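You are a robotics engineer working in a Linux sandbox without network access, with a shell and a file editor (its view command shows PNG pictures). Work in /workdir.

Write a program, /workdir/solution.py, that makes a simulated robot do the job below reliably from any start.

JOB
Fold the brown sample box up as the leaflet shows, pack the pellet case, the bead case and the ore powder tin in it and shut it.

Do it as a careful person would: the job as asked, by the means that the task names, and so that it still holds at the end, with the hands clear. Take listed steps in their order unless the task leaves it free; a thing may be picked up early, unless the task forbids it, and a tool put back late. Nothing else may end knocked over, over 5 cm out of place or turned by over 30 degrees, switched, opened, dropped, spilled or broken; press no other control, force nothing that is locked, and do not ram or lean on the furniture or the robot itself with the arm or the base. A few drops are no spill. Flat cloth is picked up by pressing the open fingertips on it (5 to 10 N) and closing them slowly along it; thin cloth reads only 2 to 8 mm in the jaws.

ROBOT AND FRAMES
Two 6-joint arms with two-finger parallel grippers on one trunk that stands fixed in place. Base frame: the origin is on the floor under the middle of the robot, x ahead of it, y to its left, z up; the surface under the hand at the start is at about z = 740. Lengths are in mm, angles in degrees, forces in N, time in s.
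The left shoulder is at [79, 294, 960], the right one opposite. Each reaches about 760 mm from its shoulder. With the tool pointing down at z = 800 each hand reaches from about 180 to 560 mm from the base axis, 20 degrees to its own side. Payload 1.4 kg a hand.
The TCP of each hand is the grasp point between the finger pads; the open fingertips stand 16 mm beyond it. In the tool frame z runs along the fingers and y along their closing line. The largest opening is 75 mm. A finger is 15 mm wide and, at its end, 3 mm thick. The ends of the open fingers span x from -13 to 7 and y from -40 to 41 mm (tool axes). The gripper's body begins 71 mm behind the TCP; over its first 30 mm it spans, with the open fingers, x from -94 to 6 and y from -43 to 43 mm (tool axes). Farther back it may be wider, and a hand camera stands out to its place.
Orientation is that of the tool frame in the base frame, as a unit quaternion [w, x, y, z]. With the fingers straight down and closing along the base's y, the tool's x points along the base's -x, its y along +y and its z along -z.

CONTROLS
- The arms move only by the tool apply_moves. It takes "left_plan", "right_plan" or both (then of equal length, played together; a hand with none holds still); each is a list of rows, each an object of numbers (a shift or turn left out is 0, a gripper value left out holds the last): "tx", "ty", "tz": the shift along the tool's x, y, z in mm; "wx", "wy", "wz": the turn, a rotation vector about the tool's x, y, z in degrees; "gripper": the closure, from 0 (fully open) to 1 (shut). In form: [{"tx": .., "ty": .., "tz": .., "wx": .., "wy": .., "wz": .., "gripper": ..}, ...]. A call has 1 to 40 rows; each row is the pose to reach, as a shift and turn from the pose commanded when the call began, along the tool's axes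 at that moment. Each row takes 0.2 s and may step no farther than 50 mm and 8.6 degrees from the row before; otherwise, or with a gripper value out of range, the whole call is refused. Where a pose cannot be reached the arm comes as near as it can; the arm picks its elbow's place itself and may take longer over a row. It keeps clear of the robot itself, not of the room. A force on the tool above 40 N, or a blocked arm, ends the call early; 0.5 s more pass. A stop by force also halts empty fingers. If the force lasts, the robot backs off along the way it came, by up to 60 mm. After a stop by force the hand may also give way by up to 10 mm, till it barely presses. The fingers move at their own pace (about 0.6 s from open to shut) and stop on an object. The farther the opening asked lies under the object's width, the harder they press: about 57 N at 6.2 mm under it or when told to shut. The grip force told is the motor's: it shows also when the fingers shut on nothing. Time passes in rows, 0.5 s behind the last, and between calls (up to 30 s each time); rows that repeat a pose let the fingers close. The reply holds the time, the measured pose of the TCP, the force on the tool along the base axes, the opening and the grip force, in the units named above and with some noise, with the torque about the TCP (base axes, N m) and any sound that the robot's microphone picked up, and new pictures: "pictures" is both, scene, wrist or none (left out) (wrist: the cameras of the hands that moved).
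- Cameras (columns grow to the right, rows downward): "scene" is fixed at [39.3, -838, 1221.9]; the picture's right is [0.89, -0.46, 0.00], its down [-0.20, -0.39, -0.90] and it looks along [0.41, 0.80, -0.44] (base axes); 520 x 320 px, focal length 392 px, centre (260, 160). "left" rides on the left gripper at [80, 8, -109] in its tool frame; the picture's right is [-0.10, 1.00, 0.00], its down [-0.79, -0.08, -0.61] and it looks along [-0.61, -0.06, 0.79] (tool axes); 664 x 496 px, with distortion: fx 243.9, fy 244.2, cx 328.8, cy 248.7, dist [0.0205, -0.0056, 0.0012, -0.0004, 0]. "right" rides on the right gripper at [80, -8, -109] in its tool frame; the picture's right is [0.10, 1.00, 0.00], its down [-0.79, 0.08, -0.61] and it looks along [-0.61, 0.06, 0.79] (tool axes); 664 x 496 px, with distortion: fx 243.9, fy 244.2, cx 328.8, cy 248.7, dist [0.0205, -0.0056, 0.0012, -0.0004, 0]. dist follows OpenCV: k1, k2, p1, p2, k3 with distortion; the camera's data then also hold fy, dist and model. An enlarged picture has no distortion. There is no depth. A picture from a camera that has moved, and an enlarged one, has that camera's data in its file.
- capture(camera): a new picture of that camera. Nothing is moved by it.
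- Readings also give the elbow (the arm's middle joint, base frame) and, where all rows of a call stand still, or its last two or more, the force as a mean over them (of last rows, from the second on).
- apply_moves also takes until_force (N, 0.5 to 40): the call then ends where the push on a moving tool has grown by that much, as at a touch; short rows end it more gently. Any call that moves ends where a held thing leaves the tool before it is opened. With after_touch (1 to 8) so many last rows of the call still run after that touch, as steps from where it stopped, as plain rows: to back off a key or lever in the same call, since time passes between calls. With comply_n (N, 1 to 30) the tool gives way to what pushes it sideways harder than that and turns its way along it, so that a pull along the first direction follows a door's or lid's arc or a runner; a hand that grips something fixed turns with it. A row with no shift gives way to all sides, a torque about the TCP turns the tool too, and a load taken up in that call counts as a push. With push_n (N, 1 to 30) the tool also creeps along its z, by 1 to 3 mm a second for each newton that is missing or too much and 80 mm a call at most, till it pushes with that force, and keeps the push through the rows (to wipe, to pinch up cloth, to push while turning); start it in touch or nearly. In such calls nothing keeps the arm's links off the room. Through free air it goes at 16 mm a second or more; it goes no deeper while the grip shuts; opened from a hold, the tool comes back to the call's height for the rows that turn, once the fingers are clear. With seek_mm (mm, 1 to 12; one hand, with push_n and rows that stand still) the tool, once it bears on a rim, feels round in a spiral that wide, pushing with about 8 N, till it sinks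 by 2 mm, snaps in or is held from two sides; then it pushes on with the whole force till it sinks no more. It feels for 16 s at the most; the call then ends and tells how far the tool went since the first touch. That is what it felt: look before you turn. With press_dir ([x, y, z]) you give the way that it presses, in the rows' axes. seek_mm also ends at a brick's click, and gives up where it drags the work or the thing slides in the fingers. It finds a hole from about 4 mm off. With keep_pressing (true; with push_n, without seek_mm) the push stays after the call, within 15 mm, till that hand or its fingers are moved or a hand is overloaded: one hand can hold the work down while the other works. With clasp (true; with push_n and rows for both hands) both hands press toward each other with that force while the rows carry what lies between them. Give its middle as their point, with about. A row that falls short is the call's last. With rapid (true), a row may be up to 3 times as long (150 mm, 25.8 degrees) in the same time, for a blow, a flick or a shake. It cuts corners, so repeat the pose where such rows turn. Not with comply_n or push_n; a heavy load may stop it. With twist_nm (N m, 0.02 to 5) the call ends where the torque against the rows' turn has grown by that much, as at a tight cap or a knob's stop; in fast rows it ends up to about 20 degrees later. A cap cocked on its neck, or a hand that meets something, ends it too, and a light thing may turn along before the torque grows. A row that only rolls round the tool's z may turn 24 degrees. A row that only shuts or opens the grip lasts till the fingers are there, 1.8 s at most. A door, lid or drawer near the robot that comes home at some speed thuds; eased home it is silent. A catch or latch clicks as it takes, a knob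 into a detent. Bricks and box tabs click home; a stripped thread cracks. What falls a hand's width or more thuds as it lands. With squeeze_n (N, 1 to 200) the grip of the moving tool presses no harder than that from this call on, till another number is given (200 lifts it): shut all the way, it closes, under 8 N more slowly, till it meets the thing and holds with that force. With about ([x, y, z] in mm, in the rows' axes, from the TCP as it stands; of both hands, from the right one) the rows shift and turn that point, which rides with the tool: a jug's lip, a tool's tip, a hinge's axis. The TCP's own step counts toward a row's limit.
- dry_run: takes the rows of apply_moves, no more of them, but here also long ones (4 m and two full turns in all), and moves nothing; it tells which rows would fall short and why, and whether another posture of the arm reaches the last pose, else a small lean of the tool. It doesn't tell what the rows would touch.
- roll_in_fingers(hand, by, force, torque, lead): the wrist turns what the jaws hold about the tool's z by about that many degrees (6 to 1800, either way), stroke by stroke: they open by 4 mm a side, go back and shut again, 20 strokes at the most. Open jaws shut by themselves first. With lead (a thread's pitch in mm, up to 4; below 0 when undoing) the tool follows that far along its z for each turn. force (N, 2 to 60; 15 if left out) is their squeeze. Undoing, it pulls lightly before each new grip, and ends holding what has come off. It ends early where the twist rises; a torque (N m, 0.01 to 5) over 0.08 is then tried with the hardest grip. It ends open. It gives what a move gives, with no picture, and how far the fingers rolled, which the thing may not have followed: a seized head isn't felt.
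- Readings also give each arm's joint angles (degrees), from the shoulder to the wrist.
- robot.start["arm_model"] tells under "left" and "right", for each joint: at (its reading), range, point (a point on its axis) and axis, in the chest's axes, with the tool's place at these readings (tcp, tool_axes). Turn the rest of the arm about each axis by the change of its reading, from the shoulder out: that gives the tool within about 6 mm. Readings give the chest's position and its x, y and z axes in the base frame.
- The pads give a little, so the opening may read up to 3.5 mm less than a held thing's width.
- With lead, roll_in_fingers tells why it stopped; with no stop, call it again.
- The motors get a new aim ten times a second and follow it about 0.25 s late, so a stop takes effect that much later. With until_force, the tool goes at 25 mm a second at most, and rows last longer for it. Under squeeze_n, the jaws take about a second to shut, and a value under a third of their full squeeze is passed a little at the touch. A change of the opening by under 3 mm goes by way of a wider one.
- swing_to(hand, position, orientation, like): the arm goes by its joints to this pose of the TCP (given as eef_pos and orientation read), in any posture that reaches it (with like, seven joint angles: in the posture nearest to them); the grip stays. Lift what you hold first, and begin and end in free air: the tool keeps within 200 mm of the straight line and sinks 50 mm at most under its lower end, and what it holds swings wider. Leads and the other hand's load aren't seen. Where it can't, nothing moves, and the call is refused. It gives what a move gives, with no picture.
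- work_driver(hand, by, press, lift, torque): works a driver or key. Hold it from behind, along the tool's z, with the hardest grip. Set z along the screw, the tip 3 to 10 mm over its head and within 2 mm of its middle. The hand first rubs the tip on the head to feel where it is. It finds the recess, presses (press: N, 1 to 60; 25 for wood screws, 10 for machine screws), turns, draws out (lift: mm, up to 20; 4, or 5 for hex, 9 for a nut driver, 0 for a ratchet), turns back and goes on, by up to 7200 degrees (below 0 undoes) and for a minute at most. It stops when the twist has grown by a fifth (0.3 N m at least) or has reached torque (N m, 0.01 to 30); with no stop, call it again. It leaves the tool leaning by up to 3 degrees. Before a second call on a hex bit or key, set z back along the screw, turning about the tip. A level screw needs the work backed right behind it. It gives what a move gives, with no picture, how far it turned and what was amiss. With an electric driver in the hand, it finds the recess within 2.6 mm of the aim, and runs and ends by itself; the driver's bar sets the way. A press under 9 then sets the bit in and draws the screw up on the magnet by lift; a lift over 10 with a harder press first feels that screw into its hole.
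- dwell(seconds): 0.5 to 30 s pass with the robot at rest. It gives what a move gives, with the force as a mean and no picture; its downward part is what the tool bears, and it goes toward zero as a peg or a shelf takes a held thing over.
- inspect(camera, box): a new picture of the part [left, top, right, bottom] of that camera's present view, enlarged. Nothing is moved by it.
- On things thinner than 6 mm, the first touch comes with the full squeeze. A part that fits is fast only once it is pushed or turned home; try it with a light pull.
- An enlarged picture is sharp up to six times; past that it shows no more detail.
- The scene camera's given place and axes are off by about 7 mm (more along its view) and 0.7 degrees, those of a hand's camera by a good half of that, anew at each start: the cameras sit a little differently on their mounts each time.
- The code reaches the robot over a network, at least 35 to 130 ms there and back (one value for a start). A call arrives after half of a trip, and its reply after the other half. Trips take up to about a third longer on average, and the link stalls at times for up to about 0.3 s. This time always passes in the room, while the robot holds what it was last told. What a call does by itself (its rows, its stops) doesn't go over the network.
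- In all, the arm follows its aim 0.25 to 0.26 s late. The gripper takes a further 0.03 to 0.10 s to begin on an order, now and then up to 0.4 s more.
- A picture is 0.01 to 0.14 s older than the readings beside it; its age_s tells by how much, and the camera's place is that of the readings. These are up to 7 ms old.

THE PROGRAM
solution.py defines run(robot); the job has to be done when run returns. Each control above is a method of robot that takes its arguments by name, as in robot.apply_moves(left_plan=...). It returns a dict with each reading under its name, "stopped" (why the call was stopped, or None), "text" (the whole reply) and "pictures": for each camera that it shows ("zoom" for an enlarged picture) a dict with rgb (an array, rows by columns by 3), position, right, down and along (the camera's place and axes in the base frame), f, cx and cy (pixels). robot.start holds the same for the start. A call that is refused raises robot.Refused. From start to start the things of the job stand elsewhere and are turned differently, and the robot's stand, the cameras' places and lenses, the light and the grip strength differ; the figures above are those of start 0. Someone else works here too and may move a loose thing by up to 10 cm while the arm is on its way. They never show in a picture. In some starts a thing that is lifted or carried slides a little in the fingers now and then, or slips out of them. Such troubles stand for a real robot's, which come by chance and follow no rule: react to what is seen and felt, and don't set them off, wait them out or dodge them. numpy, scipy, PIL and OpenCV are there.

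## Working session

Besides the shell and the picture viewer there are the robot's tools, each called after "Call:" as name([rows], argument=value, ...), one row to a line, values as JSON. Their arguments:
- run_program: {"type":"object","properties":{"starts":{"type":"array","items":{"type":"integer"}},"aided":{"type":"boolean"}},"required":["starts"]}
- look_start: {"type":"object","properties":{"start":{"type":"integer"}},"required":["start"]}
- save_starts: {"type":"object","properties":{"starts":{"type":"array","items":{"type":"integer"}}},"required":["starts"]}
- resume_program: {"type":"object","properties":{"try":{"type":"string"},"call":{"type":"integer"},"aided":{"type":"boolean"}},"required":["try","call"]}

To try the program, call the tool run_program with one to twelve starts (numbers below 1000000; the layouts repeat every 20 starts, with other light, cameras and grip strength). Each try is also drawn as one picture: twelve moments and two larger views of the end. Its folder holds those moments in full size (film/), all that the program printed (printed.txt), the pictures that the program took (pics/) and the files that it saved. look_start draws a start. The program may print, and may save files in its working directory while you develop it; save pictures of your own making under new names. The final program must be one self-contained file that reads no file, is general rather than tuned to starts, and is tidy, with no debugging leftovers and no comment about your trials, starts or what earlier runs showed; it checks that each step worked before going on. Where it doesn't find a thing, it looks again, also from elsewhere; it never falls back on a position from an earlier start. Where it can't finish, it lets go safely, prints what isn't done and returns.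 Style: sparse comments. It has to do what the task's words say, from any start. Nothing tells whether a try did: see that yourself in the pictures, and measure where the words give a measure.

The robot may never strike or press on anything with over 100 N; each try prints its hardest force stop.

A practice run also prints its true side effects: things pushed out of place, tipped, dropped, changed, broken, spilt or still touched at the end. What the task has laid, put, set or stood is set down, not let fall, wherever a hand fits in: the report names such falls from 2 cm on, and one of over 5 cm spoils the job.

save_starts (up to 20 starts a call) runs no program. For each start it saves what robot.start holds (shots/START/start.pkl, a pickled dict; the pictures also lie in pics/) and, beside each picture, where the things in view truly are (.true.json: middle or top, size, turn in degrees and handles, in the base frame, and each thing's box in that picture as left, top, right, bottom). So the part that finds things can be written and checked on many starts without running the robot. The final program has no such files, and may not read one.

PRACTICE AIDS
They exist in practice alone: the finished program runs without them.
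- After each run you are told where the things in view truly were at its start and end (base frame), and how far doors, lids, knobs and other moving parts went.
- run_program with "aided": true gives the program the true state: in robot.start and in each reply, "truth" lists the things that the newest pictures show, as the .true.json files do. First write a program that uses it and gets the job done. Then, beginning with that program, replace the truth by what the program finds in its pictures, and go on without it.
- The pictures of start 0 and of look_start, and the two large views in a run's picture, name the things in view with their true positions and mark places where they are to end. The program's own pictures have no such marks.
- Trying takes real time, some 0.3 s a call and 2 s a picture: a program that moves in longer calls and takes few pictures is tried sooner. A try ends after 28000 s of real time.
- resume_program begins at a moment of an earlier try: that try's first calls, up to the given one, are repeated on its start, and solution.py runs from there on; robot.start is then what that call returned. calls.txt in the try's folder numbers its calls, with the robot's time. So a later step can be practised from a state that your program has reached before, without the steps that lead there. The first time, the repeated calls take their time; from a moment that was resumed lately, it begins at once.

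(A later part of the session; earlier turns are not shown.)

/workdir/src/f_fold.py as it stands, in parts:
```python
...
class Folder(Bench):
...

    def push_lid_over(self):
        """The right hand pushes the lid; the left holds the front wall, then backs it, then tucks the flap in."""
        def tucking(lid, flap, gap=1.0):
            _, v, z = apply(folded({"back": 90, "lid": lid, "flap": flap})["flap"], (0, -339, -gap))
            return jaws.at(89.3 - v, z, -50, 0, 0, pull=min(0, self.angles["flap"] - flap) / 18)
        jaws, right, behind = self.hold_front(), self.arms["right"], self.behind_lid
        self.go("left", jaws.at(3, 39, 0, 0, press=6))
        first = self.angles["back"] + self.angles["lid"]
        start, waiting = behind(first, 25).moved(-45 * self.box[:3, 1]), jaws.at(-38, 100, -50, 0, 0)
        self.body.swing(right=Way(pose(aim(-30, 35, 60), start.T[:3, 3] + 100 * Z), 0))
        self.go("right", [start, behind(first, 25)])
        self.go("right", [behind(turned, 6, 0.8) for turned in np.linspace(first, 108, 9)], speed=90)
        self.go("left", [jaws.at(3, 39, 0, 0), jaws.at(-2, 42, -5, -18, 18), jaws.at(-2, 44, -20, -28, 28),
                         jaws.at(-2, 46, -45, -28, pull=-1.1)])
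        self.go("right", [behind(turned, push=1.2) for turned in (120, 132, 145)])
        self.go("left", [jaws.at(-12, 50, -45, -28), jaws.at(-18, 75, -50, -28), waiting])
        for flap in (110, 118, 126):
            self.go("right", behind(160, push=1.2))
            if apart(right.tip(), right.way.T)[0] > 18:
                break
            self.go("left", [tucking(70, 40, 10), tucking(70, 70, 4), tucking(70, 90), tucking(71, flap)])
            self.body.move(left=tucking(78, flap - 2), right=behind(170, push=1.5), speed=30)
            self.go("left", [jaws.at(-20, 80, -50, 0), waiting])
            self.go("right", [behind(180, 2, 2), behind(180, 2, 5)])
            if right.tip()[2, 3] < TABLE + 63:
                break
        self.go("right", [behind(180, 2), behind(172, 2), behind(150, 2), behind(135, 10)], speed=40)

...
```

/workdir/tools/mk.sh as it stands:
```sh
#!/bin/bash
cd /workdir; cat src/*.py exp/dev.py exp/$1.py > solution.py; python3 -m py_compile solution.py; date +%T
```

Call:
run_program(starts=[119,109,108,107,127,121,124,126,130,133], aided=true)

```text
start 119: the program ran to its end; ended at 886 s after 451 calls; force stops 0; side effects: none; picture: runs/084_start119/film.png
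truly, at the start (base frame, mm): brown sample box middle [435.0, -233.0, 741.0], turned -171.0 degrees; pellet case middle [390.0, 97.0, 749.0], turned -116.0 degrees; brown sample box inside top [436.0, -234.0, 743.0], turned -171.0 degrees; bead case middle [388.0, 12.0, 749.0], turned -63.0 degrees; ore powder tin middle [627.0, -16.0, 749.0], turned -22.0 degrees; brown sample box right side middle [326.0, -250.0, 741.0], turned to -0.0 degrees (shut 90.0, open 0.0); brown sample box right front ear middle [308.0, -137.0, 741.0], turned to -0.0 degrees (shut 90.0, open 0.0); clean marker middle [323.0, 400.0, 749.0], turned -90.0 degrees; brown sample box front wall middle [417.0, -118.0, 741.0], turned to -0.0 degrees (shut 90.0, open 0.0); brown sample box wall top middle [412.0, -89.0, 741.0], turned to -0.0 degrees (shut 90.0, open 0.0); brown sample box right back ear middle [344.0, -364.0, 741.0], turned to 0.0 degrees (shut 90.0, open 0.0); brown sample box inner wall middle [408.0, -60.0, 741.0], turned to -0.0 degrees (shut 90.0, open 0.0); brown sample box back wall middle [453.0, -347.0, 741.0], turned to -0.0 degrees (shut 90.0, open 0.0); brown sample box left side middle [545.0, -215.0, 741.0], turned to -0.0 degrees (shut 90.0, open 0.0); brown sample box left front ear middle [526.0, -102.0, 741.0], turned to -0.0 degrees (shut 90.0, open 0.0); cloth tray middle [506.0, 379.0, 755.0], turned -90.0 degrees
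truly, at the end (base frame, mm): brown sample box middle [387.0, -98.0, 741.0], turned 178.0 degrees; brown sample box wall top middle [389.0, -13.0, 795.0], turned to 79.9 degrees (shut 90.0, open 0.0); brown sample box right front ear middle [335.0, -11.0, 768.0], turned to 89.6 degrees (shut 90.0, open 0.0); brown sample box front wall middle [389.0, -9.0, 768.0], turned to 89.6 degrees (shut 90.0, open 0.0); brown sample box inner wall middle [389.0, -16.0, 770.0], turned to 99.2 degrees (shut 90.0, open 0.0); brown sample box lid flap middle [389.0, -21.0, 768.0], turned to 85.9 degrees (shut 90.0, open 0.0); clean marker middle [323.0, 400.0, 749.0], turned -90.0 degrees; brown sample box back wall middle [384.0, -189.0, 768.0], turned to 87.7 degrees (shut 90.0, open 0.0); cloth tray middle [506.0, 379.0, 755.0], turned -90.0 degrees; brown sample box right back ear middle [330.0, -183.0, 768.0], turned to 89.5 degrees (shut 90.0, open 0.0); brown sample box lid middle [386.0, -106.0, 792.0], turned to 93.9 degrees (shut 90.0, open 0.0); brown sample box right side middle [303.0, -96.0, 768.0], turned to 90.8 degrees (shut 90.0, open 0.0); brown sample box right lid wing middle [308.0, -100.0, 771.0], turned to 92.2 degrees (shut 90.0, open 0.0); brown sample box left side middle [470.0, -101.0, 768.0], turned to 91.0 degrees (shut 90.0, open 0.0); sample box leaflet middle [680.0, -282.0, 885.0], turned -90.0 degrees
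truly, parts that move: brown sample box right side turns from 90 (shut) to 0 (open) degrees: -0 at the start, -0 to 128.6 on the way, 90.8 at the end; brown sample box right front ear turns from 90 (shut) to 0 (open) degrees: -0 at the start, -0 to 148.6 on the way, 89.6 at the end; brown sample box front wall turns from 90 (shut) to 0 (open) degrees: -0 at the start, -0 to 90.6 on the way, 89.6 at the end; brown sample box wall top turns from 90 (shut) to 0 (open) degrees: -0 at the start, -0.3 to 96.4 on the way, 79.9 at the end; brown sample box right back ear turns from 90 (shut) to 0 (open) degrees: 0 at the start, -0.2 to 170.6 on the way, 89.5 at the end; brown sample box inner wall turns from 90 (shut) to 0 (open) degrees: -0 at the start, -0 to 110.8 on the way, 99.2 at the end; brown sample box back wall turns from 90 (shut) to 0 (open) degrees: -0 at the start, -1.4 to 90.5 on the way, 87.7 at the end; brown sample box left side turns from 90 (shut) to 0 (open) degrees: -0 at the start, -0 to 137.3 on the way, 91 at the end
The box is folded, packed and shut.

start 109: the program ran to its end; ended at 888 s after 470 calls; force stops 0; side effects: none; picture: runs/084_start109/film.png
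truly, at the start (base frame, mm): brown sample box middle [405.0, -250.0, 741.0], turned -177.0 degrees; pellet case middle [389.0, 143.0, 749.0], turned 17.0 degrees; brown sample box inside top [405.0, -252.0, 743.0], turned -177.0 degrees; bead case middle [364.0, 65.0, 749.0], turned 177.0 degrees; ore powder tin middle [519.0, 47.0, 749.0], turned 83.0 degrees; clean marker middle [273.0, 450.0, 749.0], turned -90.0 degrees; cloth tray middle [456.0, 429.0, 755.0], turned -90.0 degrees; brown sample box right front ear middle [288.0, -141.0, 741.0], turned to -0.0 degrees (shut 90.0, open 0.0); brown sample box front wall middle [398.0, -134.0, 741.0], turned to -0.0 degrees (shut 90.0, open 0.0); brown sample box right side middle [294.0, -256.0, 741.0], turned to -0.0 degrees (shut 90.0, open 0.0); brown sample box wall top middle [397.0, -105.0, 741.0], turned to -0.0 degrees (shut 90.0, open 0.0); brown sample box inner wall middle [395.0, -75.0, 741.0], turned to -0.0 degrees (shut 90.0, open 0.0); brown sample box left front ear middle [509.0, -129.0, 741.0], turned to -0.0 degrees (shut 90.0, open 0.0); brown sample box right back ear middle [301.0, -371.0, 741.0], turned to 0.0 degrees (shut 90.0, open 0.0); brown sample box left side middle [515.0, -244.0, 741.0], turned to -0.0 degrees (shut 90.0, open 0.0); brown sample box back wall middle [411.0, -366.0, 741.0], turned to -0.0 degrees (shut 90.0, open 0.0)
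truly, at the end (base frame, mm): brown sample box middle [374.0, -103.0, 741.0], turned 177.0 degrees; brown sample box wall top middle [378.0, -17.0, 795.0], turned to 79.8 degrees (shut 90.0, open 0.0); brown sample box right front ear middle [324.0, -14.0, 768.0], turned to 89.6 degrees (shut 90.0, open 0.0); brown sample box front wall middle [378.0, -14.0, 768.0], turned to 89.6 degrees (shut 90.0, open 0.0); brown sample box inner wall middle [378.0, -21.0, 770.0], turned to 99.3 degrees (shut 90.0, open 0.0); brown sample box lid flap middle [378.0, -25.0, 768.0], turned to 86.0 degrees (shut 90.0, open 0.0); brown sample box lid middle [374.0, -110.0, 792.0], turned to 93.9 degrees (shut 90.0, open 0.0); brown sample box back wall middle [369.0, -193.0, 768.0], turned to 87.7 degrees (shut 90.0, open 0.0); brown sample box right side middle [290.0, -98.0, 768.0], turned to 90.8 degrees (shut 90.0, open 0.0); brown sample box right back ear middle [315.0, -186.0, 768.0], turned to 89.5 degrees (shut 90.0, open 0.0); brown sample box right lid wing middle [295.0, -103.0, 771.0], turned to 92.7 degrees (shut 90.0, open 0.0); clean marker middle [273.0, 450.0, 749.0], turned -90.0 degrees; cloth tray middle [456.0, 429.0, 755.0], turned -90.0 degrees; brown sample box left side middle [457.0, -107.0, 768.0], turned to 90.7 degrees (shut 90.0, open 0.0); sample box leaflet middle [613.0, -235.0, 885.0], turned -87.0 degrees; chute middle [293.0, -773.0, 765.0], turned -90.0 degrees
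truly, parts that move: brown sample box right front ear turns from 90 (shut) to 0 (open) degrees: -0 at the start, -0 to 149.4 on the way, 89.6 at the end; brown sample box front wall turns from 90 (shut) to 0 (open) degrees: -0 at the start, -0.1 to 90.5 on the way, 89.6 at the end; brown sample box right side turns from 90 (shut) to 0 (open) degrees: -0 at the start, -0 to 125.9 on the way, 90.8 at the end; brown sample box wall top turns from 90 (shut) to 0 (open) degrees: -0 at the start, -0.2 to 97.6 on the way, 79.8 at the end; brown sample box inner wall turns from 90 (shut) to 0 (open) degrees: -0 at the start, -0 to 111 on the way, 99.3 at the end; brown sample box left front ear turns from 90 (shut) to 0 (open) degrees: -0 at the start, -1.9 to 149.8 on the way, 89.6 at the end; brown sample box right back ear turns from 90 (shut) to 0 (open) degrees: 0 at the start, 0 to 171.8 on the way, 89.5 at the end; brown sample box left side turns from 90 (shut) to 0 (open) degrees: -0 at the start, -0 to 137.7 on the way, 90.7 at the end
The box is folded, packed and shut.

start 108: the program ran to its end; ended at 911 s after 482 calls; force stops 0; side effects: none; picture: runs/084_start108/film.png
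truly, at the start (base frame, mm): brown sample box middle [440.0, -103.0, 741.0], turned 166.0 degrees; pellet case middle [480.0, 141.0, 749.0], turned -20.0 degrees; brown sample box inside top [439.0, -105.0, 743.0], turned 166.0 degrees; bead case middle [583.0, 228.0, 749.0], turned -129.0 degrees; ore powder tin middle [619.0, 123.0, 749.0], turned 105.0 degrees; brown sample box right side middle [332.0, -76.0, 741.0], turned to -0.0 degrees (shut 90.0, open 0.0); brown sample box right back ear middle [304.0, -187.0, 741.0], turned to 0.0 degrees (shut 90.0, open 0.0); brown sample box back wall middle [411.0, -215.0, 741.0], turned to -0.0 degrees (shut 90.0, open 0.0); brown sample box right front ear middle [361.0, 36.0, 741.0], turned to -0.0 degrees (shut 90.0, open 0.0); brown sample box right lid wing middle [285.0, -301.0, 741.0], turned to 0.0 degrees (shut 90.0, open 0.0); brown sample box front wall middle [468.0, 9.0, 741.0], turned to -0.0 degrees (shut 90.0, open 0.0); clean marker middle [373.0, 500.0, 749.0], turned -90.0 degrees; brown sample box wall top middle [476.0, 38.0, 741.0], turned to -0.0 degrees (shut 90.0, open 0.0); brown sample box lid middle [383.0, -322.0, 741.0], turned to -0.0 degrees (shut 90.0, open 0.0); brown sample box left side middle [547.0, -131.0, 741.0], turned to -0.0 degrees (shut 90.0, open 0.0); brown sample box left back ear middle [518.0, -242.0, 741.0], turned to 0.0 degrees (shut 90.0, open 0.0)
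truly, at the end (base frame, mm): brown sample box middle [421.0, -142.0, 741.0], turned 174.0 degrees; pellet case middle [390.0, -101.0, 752.0], turned 19.0 degrees; ore powder tin middle [460.0, -109.0, 752.0], turned 131.0 degrees; brown sample box back wall middle [410.0, -251.0, 759.0], turned to 39.7 degrees (shut 90.0, open 0.0); brown sample box right front ear middle [375.0, -51.0, 769.0], turned to 90.0 degrees (shut 90.0, open 0.0); brown sample box wall top middle [430.0, -57.0, 795.0], turned to 79.9 degrees (shut 90.0, open 0.0); brown sample box front wall middle [431.0, -53.0, 768.0], turned to 89.6 degrees (shut 90.0, open 0.0); brown sample box lid middle [416.0, -191.0, 798.0], turned to 124.4 degrees (shut 90.0, open 0.0); brown sample box inner wall middle [430.0, -60.0, 770.0], turned to 99.2 degrees (shut 90.0, open 0.0); brown sample box right back ear middle [335.0, -190.0, 768.0], turned to 172.0 degrees (shut 90.0, open 0.0); brown sample box right lid wing middle [346.0, -175.0, 781.0], turned to 112.9 degrees (shut 90.0, open 0.0); brown sample box lid flap middle [426.0, -99.0, 803.0], turned to 73.1 degrees (shut 90.0, open 0.0); brown sample box left back ear middle [496.0, -207.0, 768.0], turned to 172.0 degrees (shut 90.0, open 0.0); brown sample box left lid wing middle [488.0, -190.0, 781.0], turned to 112.9 degrees (shut 90.0, open 0.0); brown sample box right side middle [337.0, -133.0, 768.0], turned to 88.4 degrees (shut 90.0, open 0.0); clean marker middle [373.0, 500.0, 749.0], turned -90.0 degrees
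truly, parts that move: brown sample box right side turns from 90 (shut) to 0 (open) degrees: -0 at the start, -0 to 130.7 on the way, 88.4 at the end; brown sample box right back ear turns from 90 (shut) to 0 (open) degrees: 0 at the start, -0.1 to 172 on the way, 172 at the end; brown sample box back wall turns from 90 (shut) to 0 (open) degrees: -0 at the start, -0.8 to 39.7 on the way, 39.7 at the end; brown sample box right front ear turns from 90 (shut) to 0 (open) degrees: -0 at the start, -0 to 150.2 on the way, 90 at the end; brown sample box right lid wing turns from 90 (shut) to 0 (open) degrees: 0 at the start, 0 to 172 on the way, 112.9 at the end; brown sample box front wall turns from 90 (shut) to 0 (open) degrees: -0 at the start, -0 to 90.5 on the way, 89.6 at the end; brown sample box wall top turns from 90 (shut) to 0 (open) degrees: -0 at the start, -0.2 to 94.6 on the way, 79.9 at the end; brown sample box lid turns from 90 (shut) to 0 (open) degrees: -0 at the start, -1.4 to 126 on the way, 124.4 at the end
While shutting the lid: the lid is not shut.
While shutting the lid: the lid is not shut.
The box is folded, packed and shut.

start 107: the program ran to its end; ended at 993 s after 503 calls; force stops 0; side effects: none; picture: runs/084_start107/film.png
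truly, at the start (base frame, mm): brown sample box middle [357.0, -219.0, 741.0], turned -175.0 degrees; pellet case middle [331.0, 34.0, 749.0], turned 32.0 degrees; brown sample box inside top [357.0, -221.0, 743.0], turned -175.0 degrees; bead case middle [441.0, 82.0, 749.0], turned -150.0 degrees; ore powder tin middle [549.0, 0.0, 749.0], turned -123.0 degrees; brown sample box inner wall middle [342.0, -44.0, 741.0], turned to -0.0 degrees (shut 90.0, open 0.0); brown sample box wall top middle [345.0, -74.0, 741.0], turned to -0.0 degrees (shut 90.0, open 0.0); brown sample box front wall middle [347.0, -104.0, 741.0], turned to -0.0 degrees (shut 90.0, open 0.0); brown sample box right front ear middle [237.0, -113.0, 741.0], turned to -0.0 degrees (shut 90.0, open 0.0); brown sample box right side middle [246.0, -228.0, 741.0], turned to 0.0 degrees (shut 90.0, open 0.0); brown sample box back wall middle [366.0, -334.0, 741.0], turned to -0.0 degrees (shut 90.0, open 0.0); brown sample box right back ear middle [256.0, -343.0, 741.0], turned to 0.0 degrees (shut 90.0, open 0.0); brown sample box left side middle [467.0, -210.0, 741.0], turned to -0.0 degrees (shut 90.0, open 0.0); brown sample box left front ear middle [457.0, -95.0, 741.0], turned to -0.0 degrees (shut 90.0, open 0.0); brown sample box left back ear middle [476.0, -324.0, 741.0], turned to 0.0 degrees (shut 90.0, open 0.0); sample box leaflet middle [625.0, -278.0, 885.0], turned -89.0 degrees
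truly, at the end (base frame, mm): brown sample box middle [404.0, -96.0, 741.0], turned 178.0 degrees; brown sample box wall top middle [406.0, -10.0, 795.0], turned to 80.2 degrees (shut 90.0, open 0.0); brown sample box right front ear middle [352.0, -9.0, 768.0], turned to 89.6 degrees (shut 90.0, open 0.0); brown sample box front wall middle [406.0, -7.0, 768.0], turned to 89.6 degrees (shut 90.0, open 0.0); brown sample box inner wall middle [406.0, -14.0, 770.0], turned to 98.9 degrees (shut 90.0, open 0.0); brown sample box lid flap middle [406.0, -18.0, 766.0], turned to 85.6 degrees (shut 90.0, open 0.0); cloth tray middle [456.0, 379.0, 755.0], turned -90.0 degrees; sample box leaflet middle [625.0, -278.0, 885.0], turned -89.0 degrees; brown sample box back wall middle [401.0, -186.0, 768.0], turned to 88.0 degrees (shut 90.0, open 0.0); brown sample box lid middle [403.0, -103.0, 791.0], turned to 94.3 degrees (shut 90.0, open 0.0); brown sample box right side middle [320.0, -94.0, 768.0], turned to 90.6 degrees (shut 90.0, open 0.0); brown sample box right lid wing middle [325.0, -98.0, 770.0], turned to 91.5 degrees (shut 90.0, open 0.0); brown sample box left side middle [487.0, -99.0, 768.0], turned to 90.1 degrees (shut 90.0, open 0.0)
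truly, parts that move: brown sample box inner wall turns from 90 (shut) to 0 (open) degrees: -0 at the start, -0 to 111.1 on the way, 98.9 at the end; brown sample box wall top turns from 90 (shut) to 0 (open) degrees: -0 at the start, -0.2 to 94 on the way, 80.2 at the end; brown sample box front wall turns from 90 (shut) to 0 (open) degrees: -0 at the start, -0 to 90.5 on the way, 89.6 at the end; brown sample box right front ear turns from 90 (shut) to 0 (open) degrees: -0 at the start, -0 to 151 on the way, 89.6 at the end; brown sample box right side turns from 90 (shut) to 0 (open) degrees: 0 at the start, 0 to 131.5 on the way, 90.6 at the end; brown sample box back wall turns from 90 (shut) to 0 (open) degrees: -0 at the start, -1.1 to 90.5 on the way, 88 at the end; brown sample box right back ear turns from 90 (shut) to 0 (open) degrees: 0 at the start, 0 to 170.2 on the way, 89.5 at the end; brown sample box left side turns from 90 (shut) to 0 (open) degrees: -0 at the start, -0 to 136.8 on the way, 90.1 at the end
The box is folded, packed and shut.

start 127: the program ran to its end; ended at 1003 s after 521 calls; force stops 0; side effects: none; picture: runs/084_start127/film.png
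truly, at the start (base frame, mm): brown sample box middle [357.0, -219.0, 741.0], turned -175.0 degrees; pellet case middle [331.0, 34.0, 749.0], turned 32.0 degrees; brown sample box inside top [357.0, -221.0, 743.0], turned -175.0 degrees; bead case middle [441.0, 82.0, 749.0], turned -150.0 degrees; ore powder tin middle [549.0, 0.0, 749.0], turned -123.0 degrees; brown sample box back wall middle [366.0, -334.0, 741.0], turned to -0.0 degrees (shut 90.0, open 0.0); brown sample box right side middle [246.0, -228.0, 741.0], turned to 0.0 degrees (shut 90.0, open 0.0); brown sample box right back ear middle [256.0, -343.0, 741.0], turned to 0.0 degrees (shut 90.0, open 0.0); brown sample box left side middle [467.0, -210.0, 741.0], turned to -0.0 degrees (shut 90.0, open 0.0); brown sample box front wall middle [347.0, -104.0, 741.0], turned to -0.0 degrees (shut 90.0, open 0.0); brown sample box left back ear middle [476.0, -324.0, 741.0], turned to 0.0 degrees (shut 90.0, open 0.0); brown sample box right front ear middle [237.0, -113.0, 741.0], turned to -0.0 degrees (shut 90.0, open 0.0); brown sample box wall top middle [345.0, -74.0, 741.0], turned to -0.0 degrees (shut 90.0, open 0.0); brown sample box lid middle [376.0, -444.0, 741.0], turned to 0.0 degrees (shut 90.0, open 0.0); brown sample box inner wall middle [342.0, -44.0, 741.0], turned to -0.0 degrees (shut 90.0, open 0.0); brown sample box left front ear middle [457.0, -95.0, 741.0], turned to -0.0 degrees (shut 90.0, open 0.0)
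truly, at the end (base frame, mm): brown sample box middle [401.0, -94.0, 741.0], turned 179.0 degrees; brown sample box wall top middle [403.0, -8.0, 795.0], turned to 79.5 degrees (shut 90.0, open 0.0); brown sample box right front ear middle [348.0, -7.0, 768.0], turned to 89.6 degrees (shut 90.0, open 0.0); brown sample box front wall middle [403.0, -5.0, 768.0], turned to 89.6 degrees (shut 90.0, open 0.0); brown sample box inner wall middle [403.0, -12.0, 770.0], turned to 99.6 degrees (shut 90.0, open 0.0); brown sample box lid flap middle [403.0, -17.0, 767.0], turned to 85.9 degrees (shut 90.0, open 0.0); cloth tray middle [456.0, 379.0, 755.0], turned -90.0 degrees; sample box leaflet middle [625.0, -278.0, 885.0], turned -89.0 degrees; brown sample box back wall middle [399.0, -185.0, 768.0], turned to 87.7 degrees (shut 90.0, open 0.0); brown sample box right back ear middle [345.0, -179.0, 768.0], turned to 89.5 degrees (shut 90.0, open 0.0); brown sample box lid middle [401.0, -101.0, 792.0], turned to 94.0 degrees (shut 90.0, open 0.0); brown sample box right side middle [317.0, -93.0, 768.0], turned to 90.5 degrees (shut 90.0, open 0.0); brown sample box right lid wing middle [322.0, -97.0, 771.0], turned to 92.1 degrees (shut 90.0, open 0.0); brown sample box left side middle [485.0, -96.0, 768.0], turned to 89.9 degrees (shut 90.0, open 0.0)
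truly, parts that move: brown sample box back wall turns from 90 (shut) to 0 (open) degrees: -0 at the start, -1.1 to 90.5 on the way, 87.7 at the end; brown sample box right side turns from 90 (shut) to 0 (open) degrees: 0 at the start, 0 to 131.2 on the way, 90.5 at the end; brown sample box right back ear turns from 90 (shut) to 0 (open) degrees: 0 at the start, -0.1 to 169.9 on the way, 89.5 at the end; brown sample box left side turns from 90 (shut) to 0 (open) degrees: -0 at the start, -0 to 137.2 on the way, 89.9 at the end; brown sample box front wall turns from 90 (shut) to 0 (open) degrees: -0 at the start, -0 to 90.5 on the way, 89.6 at the end; brown sample box left back ear turns from 90 (shut) to 0 (open) degrees: 0 at the start, -1.9 to 172 on the way, 89.5 at the end; brown sample box right front ear turns from 90 (shut) to 0 (open) degrees: -0 at the start, -0 to 150.3 on the way, 89.6 at the end; brown sample box wall top turns from 90 (shut) to 0 (open) degrees: -0 at the start, -0.2 to 95.7 on the way, 79.5 at the end
While packing the cases: the left hand does not hold the ore powder tin.
The box is folded, packed and shut.

start 121: the program ran to its end; ended at 849 s after 425 calls; force stops 0; side effects: none; picture: runs/084_start121/film.png
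truly, at the start (base frame, mm): brown sample box middle [354.0, -124.0, 741.0], turned 173.0 degrees; pellet case middle [276.0, 170.0, 749.0], turned 78.0 degrees; brown sample box inside top [354.0, -125.0, 743.0], turned 173.0 degrees; bead case middle [338.0, 253.0, 749.0], turned -9.0 degrees; ore powder tin middle [493.0, 154.0, 749.0], turned -57.0 degrees; brown sample box right side middle [244.0, -110.0, 741.0], turned to -0.0 degrees (shut 90.0, open 0.0); brown sample box front wall middle [368.0, -9.0, 741.0], turned to -0.0 degrees (shut 90.0, open 0.0); brown sample box right front ear middle [258.0, 4.0, 741.0], turned to -0.0 degrees (shut 90.0, open 0.0); brown sample box wall top middle [372.0, 21.0, 741.0], turned to -0.0 degrees (shut 90.0, open 0.0); brown sample box back wall middle [340.0, -239.0, 741.0], turned to -0.0 degrees (shut 90.0, open 0.0); brown sample box left side middle [464.0, -137.0, 741.0], turned to -0.0 degrees (shut 90.0, open 0.0); brown sample box right back ear middle [230.0, -224.0, 741.0], turned to 0.0 degrees (shut 90.0, open 0.0); brown sample box inner wall middle [375.0, 50.0, 741.0], turned to -0.0 degrees (shut 90.0, open 0.0); sample box leaflet middle [577.0, -130.0, 885.0], turned -90.0 degrees; brown sample box left front ear middle [478.0, -23.0, 741.0], turned to -0.0 degrees (shut 90.0, open 0.0); brown sample box left back ear middle [450.0, -251.0, 741.0], turned to 0.0 degrees (shut 90.0, open 0.0)
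truly, at the end (base frame, mm): brown sample box middle [381.0, -104.0, 741.0], turned 179.0 degrees; brown sample box wall top middle [383.0, -18.0, 795.0], turned to 79.9 degrees (shut 90.0, open 0.0); brown sample box front wall middle [383.0, -15.0, 768.0], turned to 89.6 degrees (shut 90.0, open 0.0); brown sample box inner wall middle [383.0, -22.0, 770.0], turned to 99.2 degrees (shut 90.0, open 0.0); brown sample box lid flap middle [383.0, -26.0, 767.0], turned to 85.8 degrees (shut 90.0, open 0.0); brown sample box back wall middle [379.0, -194.0, 768.0], turned to 87.7 degrees (shut 90.0, open 0.0); brown sample box right back ear middle [325.0, -189.0, 768.0], turned to 89.5 degrees (shut 90.0, open 0.0); chute middle [328.0, -673.0, 765.0], turned 90.0 degrees; brown sample box lid middle [381.0, -111.0, 792.0], turned to 94.0 degrees (shut 90.0, open 0.0); brown sample box right side middle [297.0, -102.0, 768.0], turned to 90.7 degrees (shut 90.0, open 0.0); brown sample box right lid wing middle [302.0, -106.0, 771.0], turned to 92.4 degrees (shut 90.0, open 0.0); chute middle [243.0, -673.0, 765.0], turned -90.0 degrees; brown sample box left side middle [465.0, -106.0, 768.0], turned to 90.3 degrees (shut 90.0, open 0.0); chute middle [328.0, -721.0, 765.0], turned -90.0 degrees; chute middle [243.0, -721.0, 765.0], turned -90.0 degrees; sample box leaflet middle [577.0, -130.0, 885.0], turned -90.0 degrees
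truly, parts that move: brown sample box right side turns from 90 (shut) to 0 (open) degrees: -0 at the start, -0 to 131 on the way, 90.7 at the end; brown sample box front wall turns from 90 (shut) to 0 (open) degrees: -0 at the start, -0 to 90.6 on the way, 89.6 at the end; brown sample box right front ear turns from 90 (shut) to 0 (open) degrees: -0 at the start, -0 to 149 on the way, 89.6 at the end; brown sample box wall top turns from 90 (shut) to 0 (open) degrees: -0 at the start, -0.2 to 95.2 on the way, 79.9 at the end; brown sample box back wall turns from 90 (shut) to 0 (open) degrees: -0 at the start, -0.5 to 90.5 on the way, 87.7 at the end; brown sample box left side turns from 90 (shut) to 0 (open) degrees: -0 at the start, -0 to 137 on the way, 90.3 at the end; brown sample box right back ear turns from 90 (shut) to 0 (open) degrees: 0 at the start, -0.2 to 169.8 on the way, 89.5 at the end; brown sample box inner wall turns from 90 (shut) to 0 (open) degrees: -0 at the start, -0 to 110.6 on the way, 99.2 at the end
The box is folded, packed and shut.

start 124: the program ran to its end; ended at 897 s after 472 calls; force stops 0; side effects: none; picture: runs/084_start124/film.png
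truly, at the start (base frame, mm): brown sample box middle [467.0, -110.0, 741.0], turned 153.0 degrees; pellet case middle [496.0, 194.0, 749.0], turned 154.0 degrees; brown sample box inside top [466.0, -111.0, 743.0], turned 153.0 degrees; bead case middle [734.0, 203.0, 749.0], turned 132.0 degrees; ore powder tin middle [593.0, 114.0, 749.0], turned -98.0 degrees; brown sample box right back ear middle [316.0, -163.0, 741.0], turned to 0.0 degrees (shut 90.0, open 0.0); brown sample box right side middle [368.0, -60.0, 741.0], turned to -0.0 degrees (shut 90.0, open 0.0); brown sample box right front ear middle [419.0, 43.0, 741.0], turned to -0.0 degrees (shut 90.0, open 0.0); brown sample box back wall middle [415.0, -213.0, 741.0], turned to -0.0 degrees (shut 90.0, open 0.0); brown sample box right lid wing middle [274.0, -270.0, 741.0], turned to 0.0 degrees (shut 90.0, open 0.0); brown sample box lid middle [366.0, -312.0, 741.0], turned to -0.0 degrees (shut 90.0, open 0.0); brown sample box inner wall middle [545.0, 47.0, 741.0], turned to -0.0 degrees (shut 90.0, open 0.0); brown sample box front wall middle [519.0, -6.0, 741.0], turned to -0.0 degrees (shut 90.0, open 0.0); brown sample box wall top middle [532.0, 21.0, 741.0], turned to -0.0 degrees (shut 90.0, open 0.0); brown sample box left back ear middle [514.0, -262.0, 741.0], turned to 0.0 degrees (shut 90.0, open 0.0); brown sample box left side middle [566.0, -159.0, 741.0], turned to -0.0 degrees (shut 90.0, open 0.0)
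truly, at the end (base frame, mm): brown sample box middle [405.0, -96.0, 741.0], turned 178.0 degrees; brown sample box wall top middle [407.0, -10.0, 795.0], turned to 80.6 degrees (shut 90.0, open 0.0); brown sample box right front ear middle [353.0, -9.0, 768.0], turned to 89.6 degrees (shut 90.0, open 0.0); brown sample box front wall middle [407.0, -7.0, 768.0], turned to 89.6 degrees (shut 90.0, open 0.0); brown sample box inner wall middle [407.0, -14.0, 769.0], turned to 98.5 degrees (shut 90.0, open 0.0); brown sample box lid flap middle [407.0, -18.0, 768.0], turned to 85.9 degrees (shut 90.0, open 0.0); brown sample box back wall middle [402.0, -186.0, 768.0], turned to 87.7 degrees (shut 90.0, open 0.0); brown sample box right back ear middle [348.0, -180.0, 768.0], turned to 89.5 degrees (shut 90.0, open 0.0); brown sample box right side middle [321.0, -94.0, 768.0], turned to 90.8 degrees (shut 90.0, open 0.0); brown sample box right lid wing middle [326.0, -98.0, 771.0], turned to 92.2 degrees (shut 90.0, open 0.0); brown sample box lid middle [404.0, -103.0, 792.0], turned to 93.9 degrees (shut 90.0, open 0.0); chute middle [393.0, -673.0, 765.0], turned -90.0 degrees; chute middle [478.0, -673.0, 765.0], turned 90.0 degrees; brown sample box left side middle [488.0, -99.0, 768.0], turned to 90.8 degrees (shut 90.0, open 0.0); chute middle [393.0, -721.0, 765.0], turned -90.0 degrees; chute middle [478.0, -721.0, 765.0], turned -90.0 degrees
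truly, parts that move: brown sample box right back ear turns from 90 (shut) to 0 (open) degrees: 0 at the start, 0 to 169.6 on the way, 89.5 at the end; brown sample box right side turns from 90 (shut) to 0 (open) degrees: -0 at the start, -0 to 126.8 on the way, 90.8 at the end; brown sample box right front ear turns from 90 (shut) to 0 (open) degrees: -0 at the start, -0 to 149.5 on the way, 89.6 at the end; brown sample box back wall turns from 90 (shut) to 0 (open) degrees: -0 at the start, -0.3 to 90.5 on the way, 87.7 at the end; brown sample box right lid wing turns from 90 (shut) to 0 (open) degrees: 0 at the start, 0 to 172 on the way, 92.2 at the end; brown sample box lid turns from 90 (shut) to 0 (open) degrees: -0 at the start, -1.5 to 94.2 on the way, 93.9 at the end; brown sample box inner wall turns from 90 (shut) to 0 (open) degrees: -0 at the start, -0 to 111.2 on the way, 98.5 at the end; brown sample box front wall turns from 90 (shut) to 0 (open) degrees: -0 at the start, -0.1 to 90.5 on the way, 89.6 at the end
The box is folded, packed and shut.

start 126: the program ran to its end; ended at 850 s after 439 calls; force stops 0; side effects: none; picture: runs/084_start126/film.png
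truly, at the start (base frame, mm): brown sample box middle [279.0, -68.0, 741.0], turned -175.0 degrees; pellet case middle [395.0, 170.0, 749.0], turned -29.0 degrees; brown sample box inside top [279.0, -69.0, 743.0], turned -175.0 degrees; bead case middle [547.0, 154.0, 749.0], turned -131.0 degrees; ore powder tin middle [256.0, 234.0, 749.0], turned -133.0 degrees; brown sample box front wall middle [268.0, 48.0, 741.0], turned to -0.0 degrees (shut 90.0, open 0.0); brown sample box wall top middle [265.0, 77.0, 741.0], turned to -0.0 degrees (shut 90.0, open 0.0); brown sample box right side middle [168.0, -78.0, 741.0], turned to -0.0 degrees (shut 90.0, open 0.0); brown sample box left side middle [389.0, -58.0, 741.0], turned to -0.0 degrees (shut 90.0, open 0.0); brown sample box right front ear middle [158.0, 37.0, 741.0], turned to -0.0 degrees (shut 90.0, open 0.0); brown sample box left front ear middle [378.0, 57.0, 741.0], turned to -0.0 degrees (shut 90.0, open 0.0); brown sample box inner wall middle [263.0, 107.0, 741.0], turned to -0.0 degrees (shut 90.0, open 0.0); brown sample box back wall middle [289.0, -183.0, 741.0], turned to -0.0 degrees (shut 90.0, open 0.0); brown sample box right back ear middle [179.0, -192.0, 741.0], turned to 0.0 degrees (shut 90.0, open 0.0); brown sample box left back ear middle [399.0, -172.0, 741.0], turned to 0.0 degrees (shut 90.0, open 0.0); sample box leaflet middle [577.0, -130.0, 885.0], turned -90.0 degrees
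truly, at the end (base frame, mm): brown sample box middle [390.0, -99.0, 741.0], turned 179.0 degrees; brown sample box wall top middle [392.0, -13.0, 795.0], turned to 79.2 degrees (shut 90.0, open 0.0); brown sample box right front ear middle [337.0, -12.0, 768.0], turned to 89.6 degrees (shut 90.0, open 0.0); brown sample box front wall middle [392.0, -9.0, 768.0], turned to 89.6 degrees (shut 90.0, open 0.0); brown sample box inner wall middle [392.0, -16.0, 770.0], turned to 99.9 degrees (shut 90.0, open 0.0); brown sample box lid flap middle [392.0, -21.0, 768.0], turned to 86.1 degrees (shut 90.0, open 0.0); brown sample box back wall middle [389.0, -189.0, 768.0], turned to 87.7 degrees (shut 90.0, open 0.0); brown sample box right back ear middle [334.0, -184.0, 768.0], turned to 89.5 degrees (shut 90.0, open 0.0); brown sample box lid middle [390.0, -106.0, 792.0], turned to 93.7 degrees (shut 90.0, open 0.0); brown sample box right side middle [306.0, -97.0, 768.0], turned to 90.6 degrees (shut 90.0, open 0.0); brown sample box right lid wing middle [311.0, -101.0, 772.0], turned to 92.3 degrees (shut 90.0, open 0.0); chute middle [328.0, -673.0, 765.0], turned 90.0 degrees; chute middle [243.0, -673.0, 765.0], turned -90.0 degrees; brown sample box left side middle [474.0, -100.0, 768.0], turned to 90.3 degrees (shut 90.0, open 0.0); chute middle [328.0, -721.0, 765.0], turned -90.0 degrees; sample box leaflet middle [579.0, -130.0, 885.0], turned -89.0 degrees
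truly, parts that move: brown sample box front wall turns from 90 (shut) to 0 (open) degrees: -0 at the start, -0 to 90.5 on the way, 89.6 at the end; brown sample box wall top turns from 90 (shut) to 0 (open) degrees: -0 at the start, -0.2 to 93.8 on the way, 79.2 at the end; brown sample box right side turns from 90 (shut) to 0 (open) degrees: -0 at the start, -0 to 131.4 on the way, 90.6 at the end; brown sample box left side turns from 90 (shut) to 0 (open) degrees: -0 at the start, -0 to 137.1 on the way, 90.3 at the end; brown sample box right front ear turns from 90 (shut) to 0 (open) degrees: -0 at the start, -0 to 148.6 on the way, 89.6 at the end; brown sample box left front ear turns from 90 (shut) to 0 (open) degrees: -0 at the start, -1.9 to 150.7 on the way, 89.6 at the end; brown sample box inner wall turns from 90 (shut) to 0 (open) degrees: -0 at the start, -0 to 111.4 on the way, 99.9 at the end; brown sample box back wall turns from 90 (shut) to 0 (open) degrees: -0 at the start, -1 to 90.5 on the way, 87.7 at the end
The box is folded, packed and shut.

start 130: the program ran to its end; ended at 764 s after 403 calls; force stops 0; side effects: none; picture: runs/084_start130/film.png
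truly, at the start (base frame, mm): brown sample box middle [349.0, -96.0, 741.0], turned -167.0 degrees; pellet case middle [454.0, 159.0, 749.0], turned -8.0 degrees; brown sample box inside top [349.0, -98.0, 743.0], turned -167.0 degrees; bead case middle [411.0, 248.0, 749.0], turned 130.0 degrees; ore powder tin middle [585.0, 148.0, 749.0], turned -171.0 degrees; brown sample box right side middle [241.0, -121.0, 741.0], turned to 0.0 degrees (shut 90.0, open 0.0); brown sample box right front ear middle [215.0, -9.0, 741.0], turned to -0.0 degrees (shut 90.0, open 0.0); brown sample box inner wall middle [308.0, 74.0, 741.0], turned to -0.0 degrees (shut 90.0, open 0.0); brown sample box front wall middle [322.0, 17.0, 741.0], turned to -0.0 degrees (shut 90.0, open 0.0); brown sample box wall top middle [315.0, 46.0, 741.0], turned to -0.0 degrees (shut 90.0, open 0.0); brown sample box left front ear middle [430.0, 41.0, 741.0], turned to -0.0 degrees (shut 90.0, open 0.0); brown sample box right back ear middle [268.0, -233.0, 741.0], turned to 0.0 degrees (shut 90.0, open 0.0); brown sample box back wall middle [375.0, -209.0, 741.0], turned to -0.0 degrees (shut 90.0, open 0.0); brown sample box left side middle [456.0, -70.0, 741.0], turned to -0.0 degrees (shut 90.0, open 0.0); brown sample box left back ear middle [483.0, -182.0, 741.0], turned to 0.0 degrees (shut 90.0, open 0.0); brown sample box right lid wing middle [304.0, -343.0, 741.0], turned to 0.0 degrees (shut 90.0, open 0.0)
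truly, at the end (base frame, mm): brown sample box middle [399.0, -100.0, 741.0], turned 179.0 degrees; brown sample box wall top middle [400.0, -14.0, 795.0], turned to 82.0 degrees (shut 90.0, open 0.0); brown sample box right front ear middle [346.0, -13.0, 767.0], turned to 89.6 degrees (shut 90.0, open 0.0); brown sample box front wall middle [400.0, -11.0, 768.0], turned to 89.5 degrees (shut 90.0, open 0.0); brown sample box inner wall middle [400.0, -18.0, 769.0], turned to 97.1 degrees (shut 90.0, open 0.0); brown sample box lid flap middle [400.0, -22.0, 768.0], turned to 86.0 degrees (shut 90.0, open 0.0); brown sample box back wall middle [397.0, -190.0, 768.0], turned to 87.7 degrees (shut 90.0, open 0.0); brown sample box right back ear middle [343.0, -185.0, 767.0], turned to 89.5 degrees (shut 90.0, open 0.0); brown sample box lid middle [398.0, -107.0, 792.0], turned to 93.8 degrees (shut 90.0, open 0.0); brown sample box right side middle [315.0, -99.0, 768.0], turned to 91.0 degrees (shut 90.0, open 0.0); chute middle [378.0, -673.0, 765.0], turned 90.0 degrees; brown sample box right lid wing middle [320.0, -103.0, 771.0], turned to 91.9 degrees (shut 90.0, open 0.0); chute middle [293.0, -673.0, 765.0], turned -90.0 degrees; brown sample box left side middle [482.0, -101.0, 768.0], turned to 90.9 degrees (shut 90.0, open 0.0); chute middle [378.0, -721.0, 765.0], turned -90.0 degrees; chute middle [293.0, -721.0, 765.0], turned -90.0 degrees
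truly, parts that move: brown sample box right side turns from 90 (shut) to 0 (open) degrees: 0 at the start, 0 to 131.1 on the way, 91 at the end; brown sample box right front ear turns from 90 (shut) to 0 (open) degrees: -0 at the start, -0 to 148.5 on the way, 89.6 at the end; brown sample box inner wall turns from 90 (shut) to 0 (open) degrees: -0 at the start, -0 to 110.8 on the way, 97.1 at the end; brown sample box front wall turns from 90 (shut) to 0 (open) degrees: -0 at the start, -0 to 90.6 on the way, 89.5 at the end; brown sample box wall top turns from 90 (shut) to 0 (open) degrees: -0 at the start, -0.2 to 96.2 on the way, 82 at the end; brown sample box left front ear turns from 90 (shut) to 0 (open) degrees: -0 at the start, -1.7 to 151.1 on the way, 89.6 at the end; brown sample box right back ear turns from 90 (shut) to 0 (open) degrees: 0 at the start, -0.3 to 170.1 on the way, 89.5 at the end; brown sample box back wall turns from 90 (shut) to 0 (open) degrees: -0 at the start, -1.2 to 90.5 on the way, 87.7 at the end
The box is folded, packed and shut.

start 133: the program ran to its end; ended at 920 s after 467 calls; force stops 0; side effects: none; picture: runs/084_start133/film.png
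truly, at the start (base frame, mm): brown sample box middle [319.0, -229.0, 741.0], turned 160.0 degrees; pellet case middle [269.0, 55.0, 749.0], turned 100.0 degrees; brown sample box inside top [319.0, -230.0, 743.0], turned 160.0 degrees; bead case middle [524.0, 57.0, 749.0], turned 169.0 degrees; ore powder tin middle [253.0, 132.0, 749.0], turned 76.0 degrees; brown sample box front wall middle [360.0, -120.0, 741.0], turned to -0.0 degrees (shut 90.0, open 0.0); brown sample box left side middle [423.0, -267.0, 741.0], turned to -0.0 degrees (shut 90.0, open 0.0); brown sample box wall top middle [370.0, -92.0, 741.0], turned to -0.0 degrees (shut 90.0, open 0.0); clean marker middle [223.0, 450.0, 749.0], turned -90.0 degrees; brown sample box right side middle [215.0, -190.0, 741.0], turned to -0.0 degrees (shut 90.0, open 0.0); brown sample box left front ear middle [463.0, -159.0, 741.0], turned to -0.0 degrees (shut 90.0, open 0.0); sample box leaflet middle [576.0, -230.0, 885.0], turned -90.0 degrees; brown sample box inner wall middle [380.0, -64.0, 741.0], turned to -0.0 degrees (shut 90.0, open 0.0); brown sample box right front ear middle [256.0, -82.0, 741.0], turned to -0.0 degrees (shut 90.0, open 0.0); brown sample box back wall middle [279.0, -337.0, 741.0], turned to -0.0 degrees (shut 90.0, open 0.0); cloth tray middle [406.0, 429.0, 755.0], turned -90.0 degrees
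truly, at the end (base frame, mm): brown sample box middle [387.0, -96.0, 741.0], turned -179.0 degrees; brown sample box wall top middle [386.0, -10.0, 795.0], turned to 79.4 degrees (shut 90.0, open 0.0); brown sample box front wall middle [386.0, -7.0, 768.0], turned to 89.6 degrees (shut 90.0, open 0.0); brown sample box right front ear middle [332.0, -11.0, 768.0], turned to 89.6 degrees (shut 90.0, open 0.0); brown sample box inner wall middle [386.0, -14.0, 770.0], turned to 99.7 degrees (shut 90.0, open 0.0); brown sample box lid flap middle [386.0, -19.0, 767.0], turned to 85.7 degrees (shut 90.0, open 0.0); cloth tray middle [406.0, 429.0, 755.0], turned -90.0 degrees; sample box leaflet middle [578.0, -230.0, 885.0], turned -90.0 degrees; brown sample box back wall middle [388.0, -187.0, 768.0], turned to 87.7 degrees (shut 90.0, open 0.0); brown sample box right back ear middle [334.0, -183.0, 768.0], turned to 89.5 degrees (shut 90.0, open 0.0); brown sample box lid middle [387.0, -103.0, 792.0], turned to 94.1 degrees (shut 90.0, open 0.0); brown sample box right side middle [303.0, -97.0, 768.0], turned to 90.4 degrees (shut 90.0, open 0.0); brown sample box right lid wing middle [308.0, -101.0, 771.0], turned to 91.9 degrees (shut 90.0, open 0.0); brown sample box left side middle [471.0, -95.0, 768.0], turned to 90.8 degrees (shut 90.0, open 0.0); chute middle [328.0, -773.0, 765.0], turned 90.0 degrees
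truly, parts that move: brown sample box front wall turns from 90 (shut) to 0 (open) degrees: -0 at the start, -0 to 90.5 on the way, 89.6 at the end; brown sample box left side turns from 90 (shut) to 0 (open) degrees: -0 at the start, -0 to 137.2 on the way, 90.8 at the end; brown sample box wall top turns from 90 (shut) to 0 (open) degrees: -0 at the start, -0.2 to 93.5 on the way, 79.4 at the end; brown sample box right side turns from 90 (shut) to 0 (open) degrees: -0 at the start, -0 to 131.5 on the way, 90.4 at the end; brown sample box left front ear turns from 90 (shut) to 0 (open) degrees: -0 at the start, -1.6 to 151.5 on the way, 89.6 at the end; brown sample box inner wall turns from 90 (shut) to 0 (open) degrees: -0 at the start, -0 to 111 on the way, 99.7 at the end; brown sample box right front ear turns from 90 (shut) to 0 (open) degrees: -0 at the start, -0 to 149.4 on the way, 89.6 at the end; brown sample box back wall turns from 90 (shut) to 0 (open) degrees: -0 at the start, -0.8 to 90.5 on the way, 87.7 at the end
The box is folded, packed and shut.
```

```bash
cd /workdir; sed -n '/== shut_lid/,$p' runs/084_start108/out.txt | sed -E 's/(front|top|inner|FFE|NFE)=[0-9]+ //g; s/push_lid_over/plo/; s/PEEK //' | cut -c1-170; grep -E "FW=|NW=" runs/084_start108/out.txt | grep measure_panel | cut -c1-130 | tail -8
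```

```text
== shut_lid #387 t755 12:33:32 
   #391 plo:1465 box 412,-106,-3 t0 back=24 flap=73 FS=91 FBE=88 NS=91 NW=93 NBE=88
   #393 plo:1468 box 412,-106,-4 t0 lid=-1 flap=73 FS=91 FW=92 FBE=88 NS=91 NBE=88
   #395 plo:1469 box 415,-103,-3 t0 lid=-1 flap=91 FS=91 FW=92 FBE=88 NS=91 NW=93 NFE=90
   #397 plo:1470 box 416,-101,-2 t0 back=23 lid=-1 FS=91 FW=92 FBE=88 NS=91 NBE=88
   #399 plo:1471 box 416,-106,-3 t0 back=24 lid=-1 FS=91 FW=92 FBE=88 NS=91 NBE=88
   #401 plo:1473 box 416,-106,-3 t0 back=24 lid=-1 FS=91 FW=92 FBE=88 NS=91 NBE=88
   #403 plo:1474 box 416,-106,-3 t0 back=24 lid=-1 FS=91 FW=92 FBE=88 NS=91 NBE=88
   #405 plo:1476 box 416,-106,-3 t0 back=24 lid=-1 FS=91 FW=92 FBE=88 NS=91 NBE=88
   #407 plo:1479 box 416,-106,-3 t0 back=24 lid=-1 FS=91 FW=92 FBE=88 NS=91 NBE=88
   #409 plo:1480 box 416,-106,-3 t0 back=24 lid=-1 FS=91 FW=92 FBE=88 NS=91 NBE=88
   #411 plo:1481 box 416,-106,-3 t0 back=24 lid=-1 FS=91 FW=92 FBE=88 NS=91 NBE=88
   #413 plo:1482 box 416,-106,-3 t0 back=24 lid=-1 FS=91 FBE=88 NS=91 NW=93 NBE=88
   #415 plo:1485 box 416,-106,-3 t0 back=24 lid=-1 FS=91 FW=92 FBE=88 NS=91 NBE=88
#418 t796 measure_lid:1490 l [ 405.9 -102.    -3.8] e [-10.1   4.   -0.8]  s0.83 d1.2 back=39 lid=-2(-1)
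PRINT While shutting the lid: the lid is not shut.
== shut_lid #419 t798 12:34:37 
#422 t800 measure_lid:1490 l [ 407.3 -102.5   -3.8] e [-8.7  3.5 -0.8]  s0.86 d1.2 back=37 lid=-3(-1)
   #426 plo:1465 box 416,-107,-3 t0 back=24 lid=-1 flap=73 FS=91 FBE=88 NS=91 NW=93 NBE=88
   #428 plo:1468 box 416,-107,-3 t0 lid=-1 flap=73 FS=91 FW=92 FBE=88 NS=91 NW=93 NBE=88
   #430 plo:1469 box 418,-105,-3 t0 lid=-1 flap=90 FS=91 FW=92 FBE=88 NS=91 NW=93 NBE=88
   #432 plo:1470 box 419,-101,-2 t0 lid=88 flap=94 FS=91 FW=92 FBE=92 NS=91 NW=93 NBE=92
   #434 plo:1471 box 420,-101,-2 t0 lid=88 flap=94 FS=91 FW=92 FBE=99 NS=91 NW=93 NBE=99
   #436 plo:1473 box 420,-101,-2 t0 lid=126 flap=81 FS=91 FW=107 FBE=159 NS=91 NW=107 NBE=159
   #438 plo:1474 box 420,-102,-2 t0 lid=126 flap=80 FS=91 FW=107 FBE=159 NS=91 NW=107 NBE=159
   #440 plo:1476 box 419,-125,-4 t0 lid=126 flap=78 FS=91 FW=107 FBE=168 NS=91 NW=107 NBE=168
   #442 plo:1485 box 414,-153,-6 t0 lid=126 flap=73 FS=89 FW=109 FBE=172 NS=89 NW=109 NBE=172
#445 t835 measure_lid:1490 l [ 404.2 -148.8   -6.4] e [-9.8  4.2 -0.4]  s0.86 d1.2 back=90 lid=90(126) FW=92(109) FBE=89(172) NW=93(109) NBE=88(172)
#448 t840 measure_lid:1493 r [ 404.5 -161.2   -6.4] e [-9.5 -8.2 -0.4]  s0.48 d1.5 back=89(35) lid=90(126) FBE=89(172) NW=93(109) NBE=88(172)
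#448 t840 measure_lid:1493 r [ 404.7 -160.5   -6.3] e [-9.3 -7.5 -0.3]  s0.85 d1.4 back=85(35) lid=88(126) flap=69(73) FW=92 FBE=89(172) NW=93(109) NBE=88(172)
#453 t854 measure_lid:1490 l [ 407.7 -144.5   -6. ] e [-9.3  4.5 -0. ]  s0.85 d1.2 back=89(37) lid=90(125) FBE=89(172) NW=93(110) NBE=88(172)
#456 t859 measure_lid:1493 r [ 407.6 -154.5   -6.4] e [-9.4 -5.5 -0.4]  s0.83 d1.4 back=89(37) lid=85(125) FBE=89(172) NW=93(110) NBE=88(172)
#461 t872 measure_lid:1490 l [ 409.7 -142.5   -6. ] e [-9.3  3.5  0. ]  s0.76 d1.2 back=89(38) lid=90(124) FBE=89(172) NW=93(110) NBE=88(172)
#461 t872 measure_lid:1490 l [ 409.4 -141.4   -6. ] e [-9.6  4.6  0. ]  s0.95 d1.2 back=83(38) lid=96(124) flap=59(73) FW=92 FBE=89(172) NW=93(110) NBE=88(172)
#464 t877 measure_lid:1493 r [ 410.2 -148.9   -6.2] e [-8.8 -2.9 -0.2]  s0.88 d1.4 back=83(38) lid=91(124) flap=59(73) FBE=89(172) NW=93(110) NBE=88(172)
PRINT While shutting the lid: the lid is not shut.
== shut_lid #468 t888 12:36:48 
#471 t893 measure_lid:1490 l [ 412.  -137.8   -5.9] e [-9.   4.2  0.1]  s0.90 d1.2 back=84(40) lid=93(124) flap=58(73) FBE=89(172) NW=93(113) NBE=88(172)
#474 t898 measure_lid:1493 r [ 413.4 -143.7   -6.2] e [-7.6 -1.7 -0.2]  s0.89 d1.4 back=83(40) lid=92(124) flap=58(73) FBE=89(172) NW=93(113) NBE=88(172)
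#477 t903 measure_lid:1490 l [ 412.4 -138.3   -6. ] e [-8.6  3.7 -0. ]  s0.90 d1.2 back=84(40) lid=92(124) flap=56(73) FBE=89(172) NW=93(113) NBE=88(172)
#480 t908 measure_lid:1493 r [ 413.6 -143.1   -6.2] e [-7.4 -1.1 -0.2]  s0.90 d1.4 back=83(40) lid=92(124) flap=56(73) FBE=88(172) NW=93(113) NBE=88(172)
PRINT The box is folded, packed and shut.
   #482 run:1846 box 421,-142,-6 t0 back=40 lid=124 flap=73 FBE=172 NS=88 NW=113 NBE=172
END 12:37:13
#268 t511 measure_panel:1194 r [ 411.3 -104.3   -1.4] e [-7.7  3.7 -0.4]  s0.97 d1.4 FW=2(0)
#276 t526 measure_panel:1194 r [ 409.1 -103.3   -1.9] e [-7.9  3.7  0.1]  s0.98 d1.4 FW=18(18)
#287 t546 measure_panel:1194 r [ 409.2 -104.6   -1.5] e [-7.8  4.4  0.5]  s0.96 d1.4 FW=72(73)
#294 t566 measure_panel:1194 r [ 406.2 -103.8   -2.7] e [-9.8  4.2  0.3]  s0.96 d1.6 FW=92(92)
#297 t569 measure_panel:1194 r [ 405.2 -103.9   -2.7] e [-10.8   4.1   0.3]  s0.97 d1.5 NW=2(1)
#305 t584 measure_panel:1194 r [ 406.3 -103.8   -2.5] e [-9.7  3.2 -0.5]  s0.98 d1.5 NW=18(18)
#316 t604 measure_panel:1194 r [ 404.2 -106.3   -3. ] e [-9.8  3.7 -0. ]  s0.97 d1.5 NW=69(70)
#323 t624 measure_panel:1194 r [ 405.3 -105.7   -3.2] e [-8.7  3.3 -0.2]  s0.96 d1.7 NW=93(93)
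```

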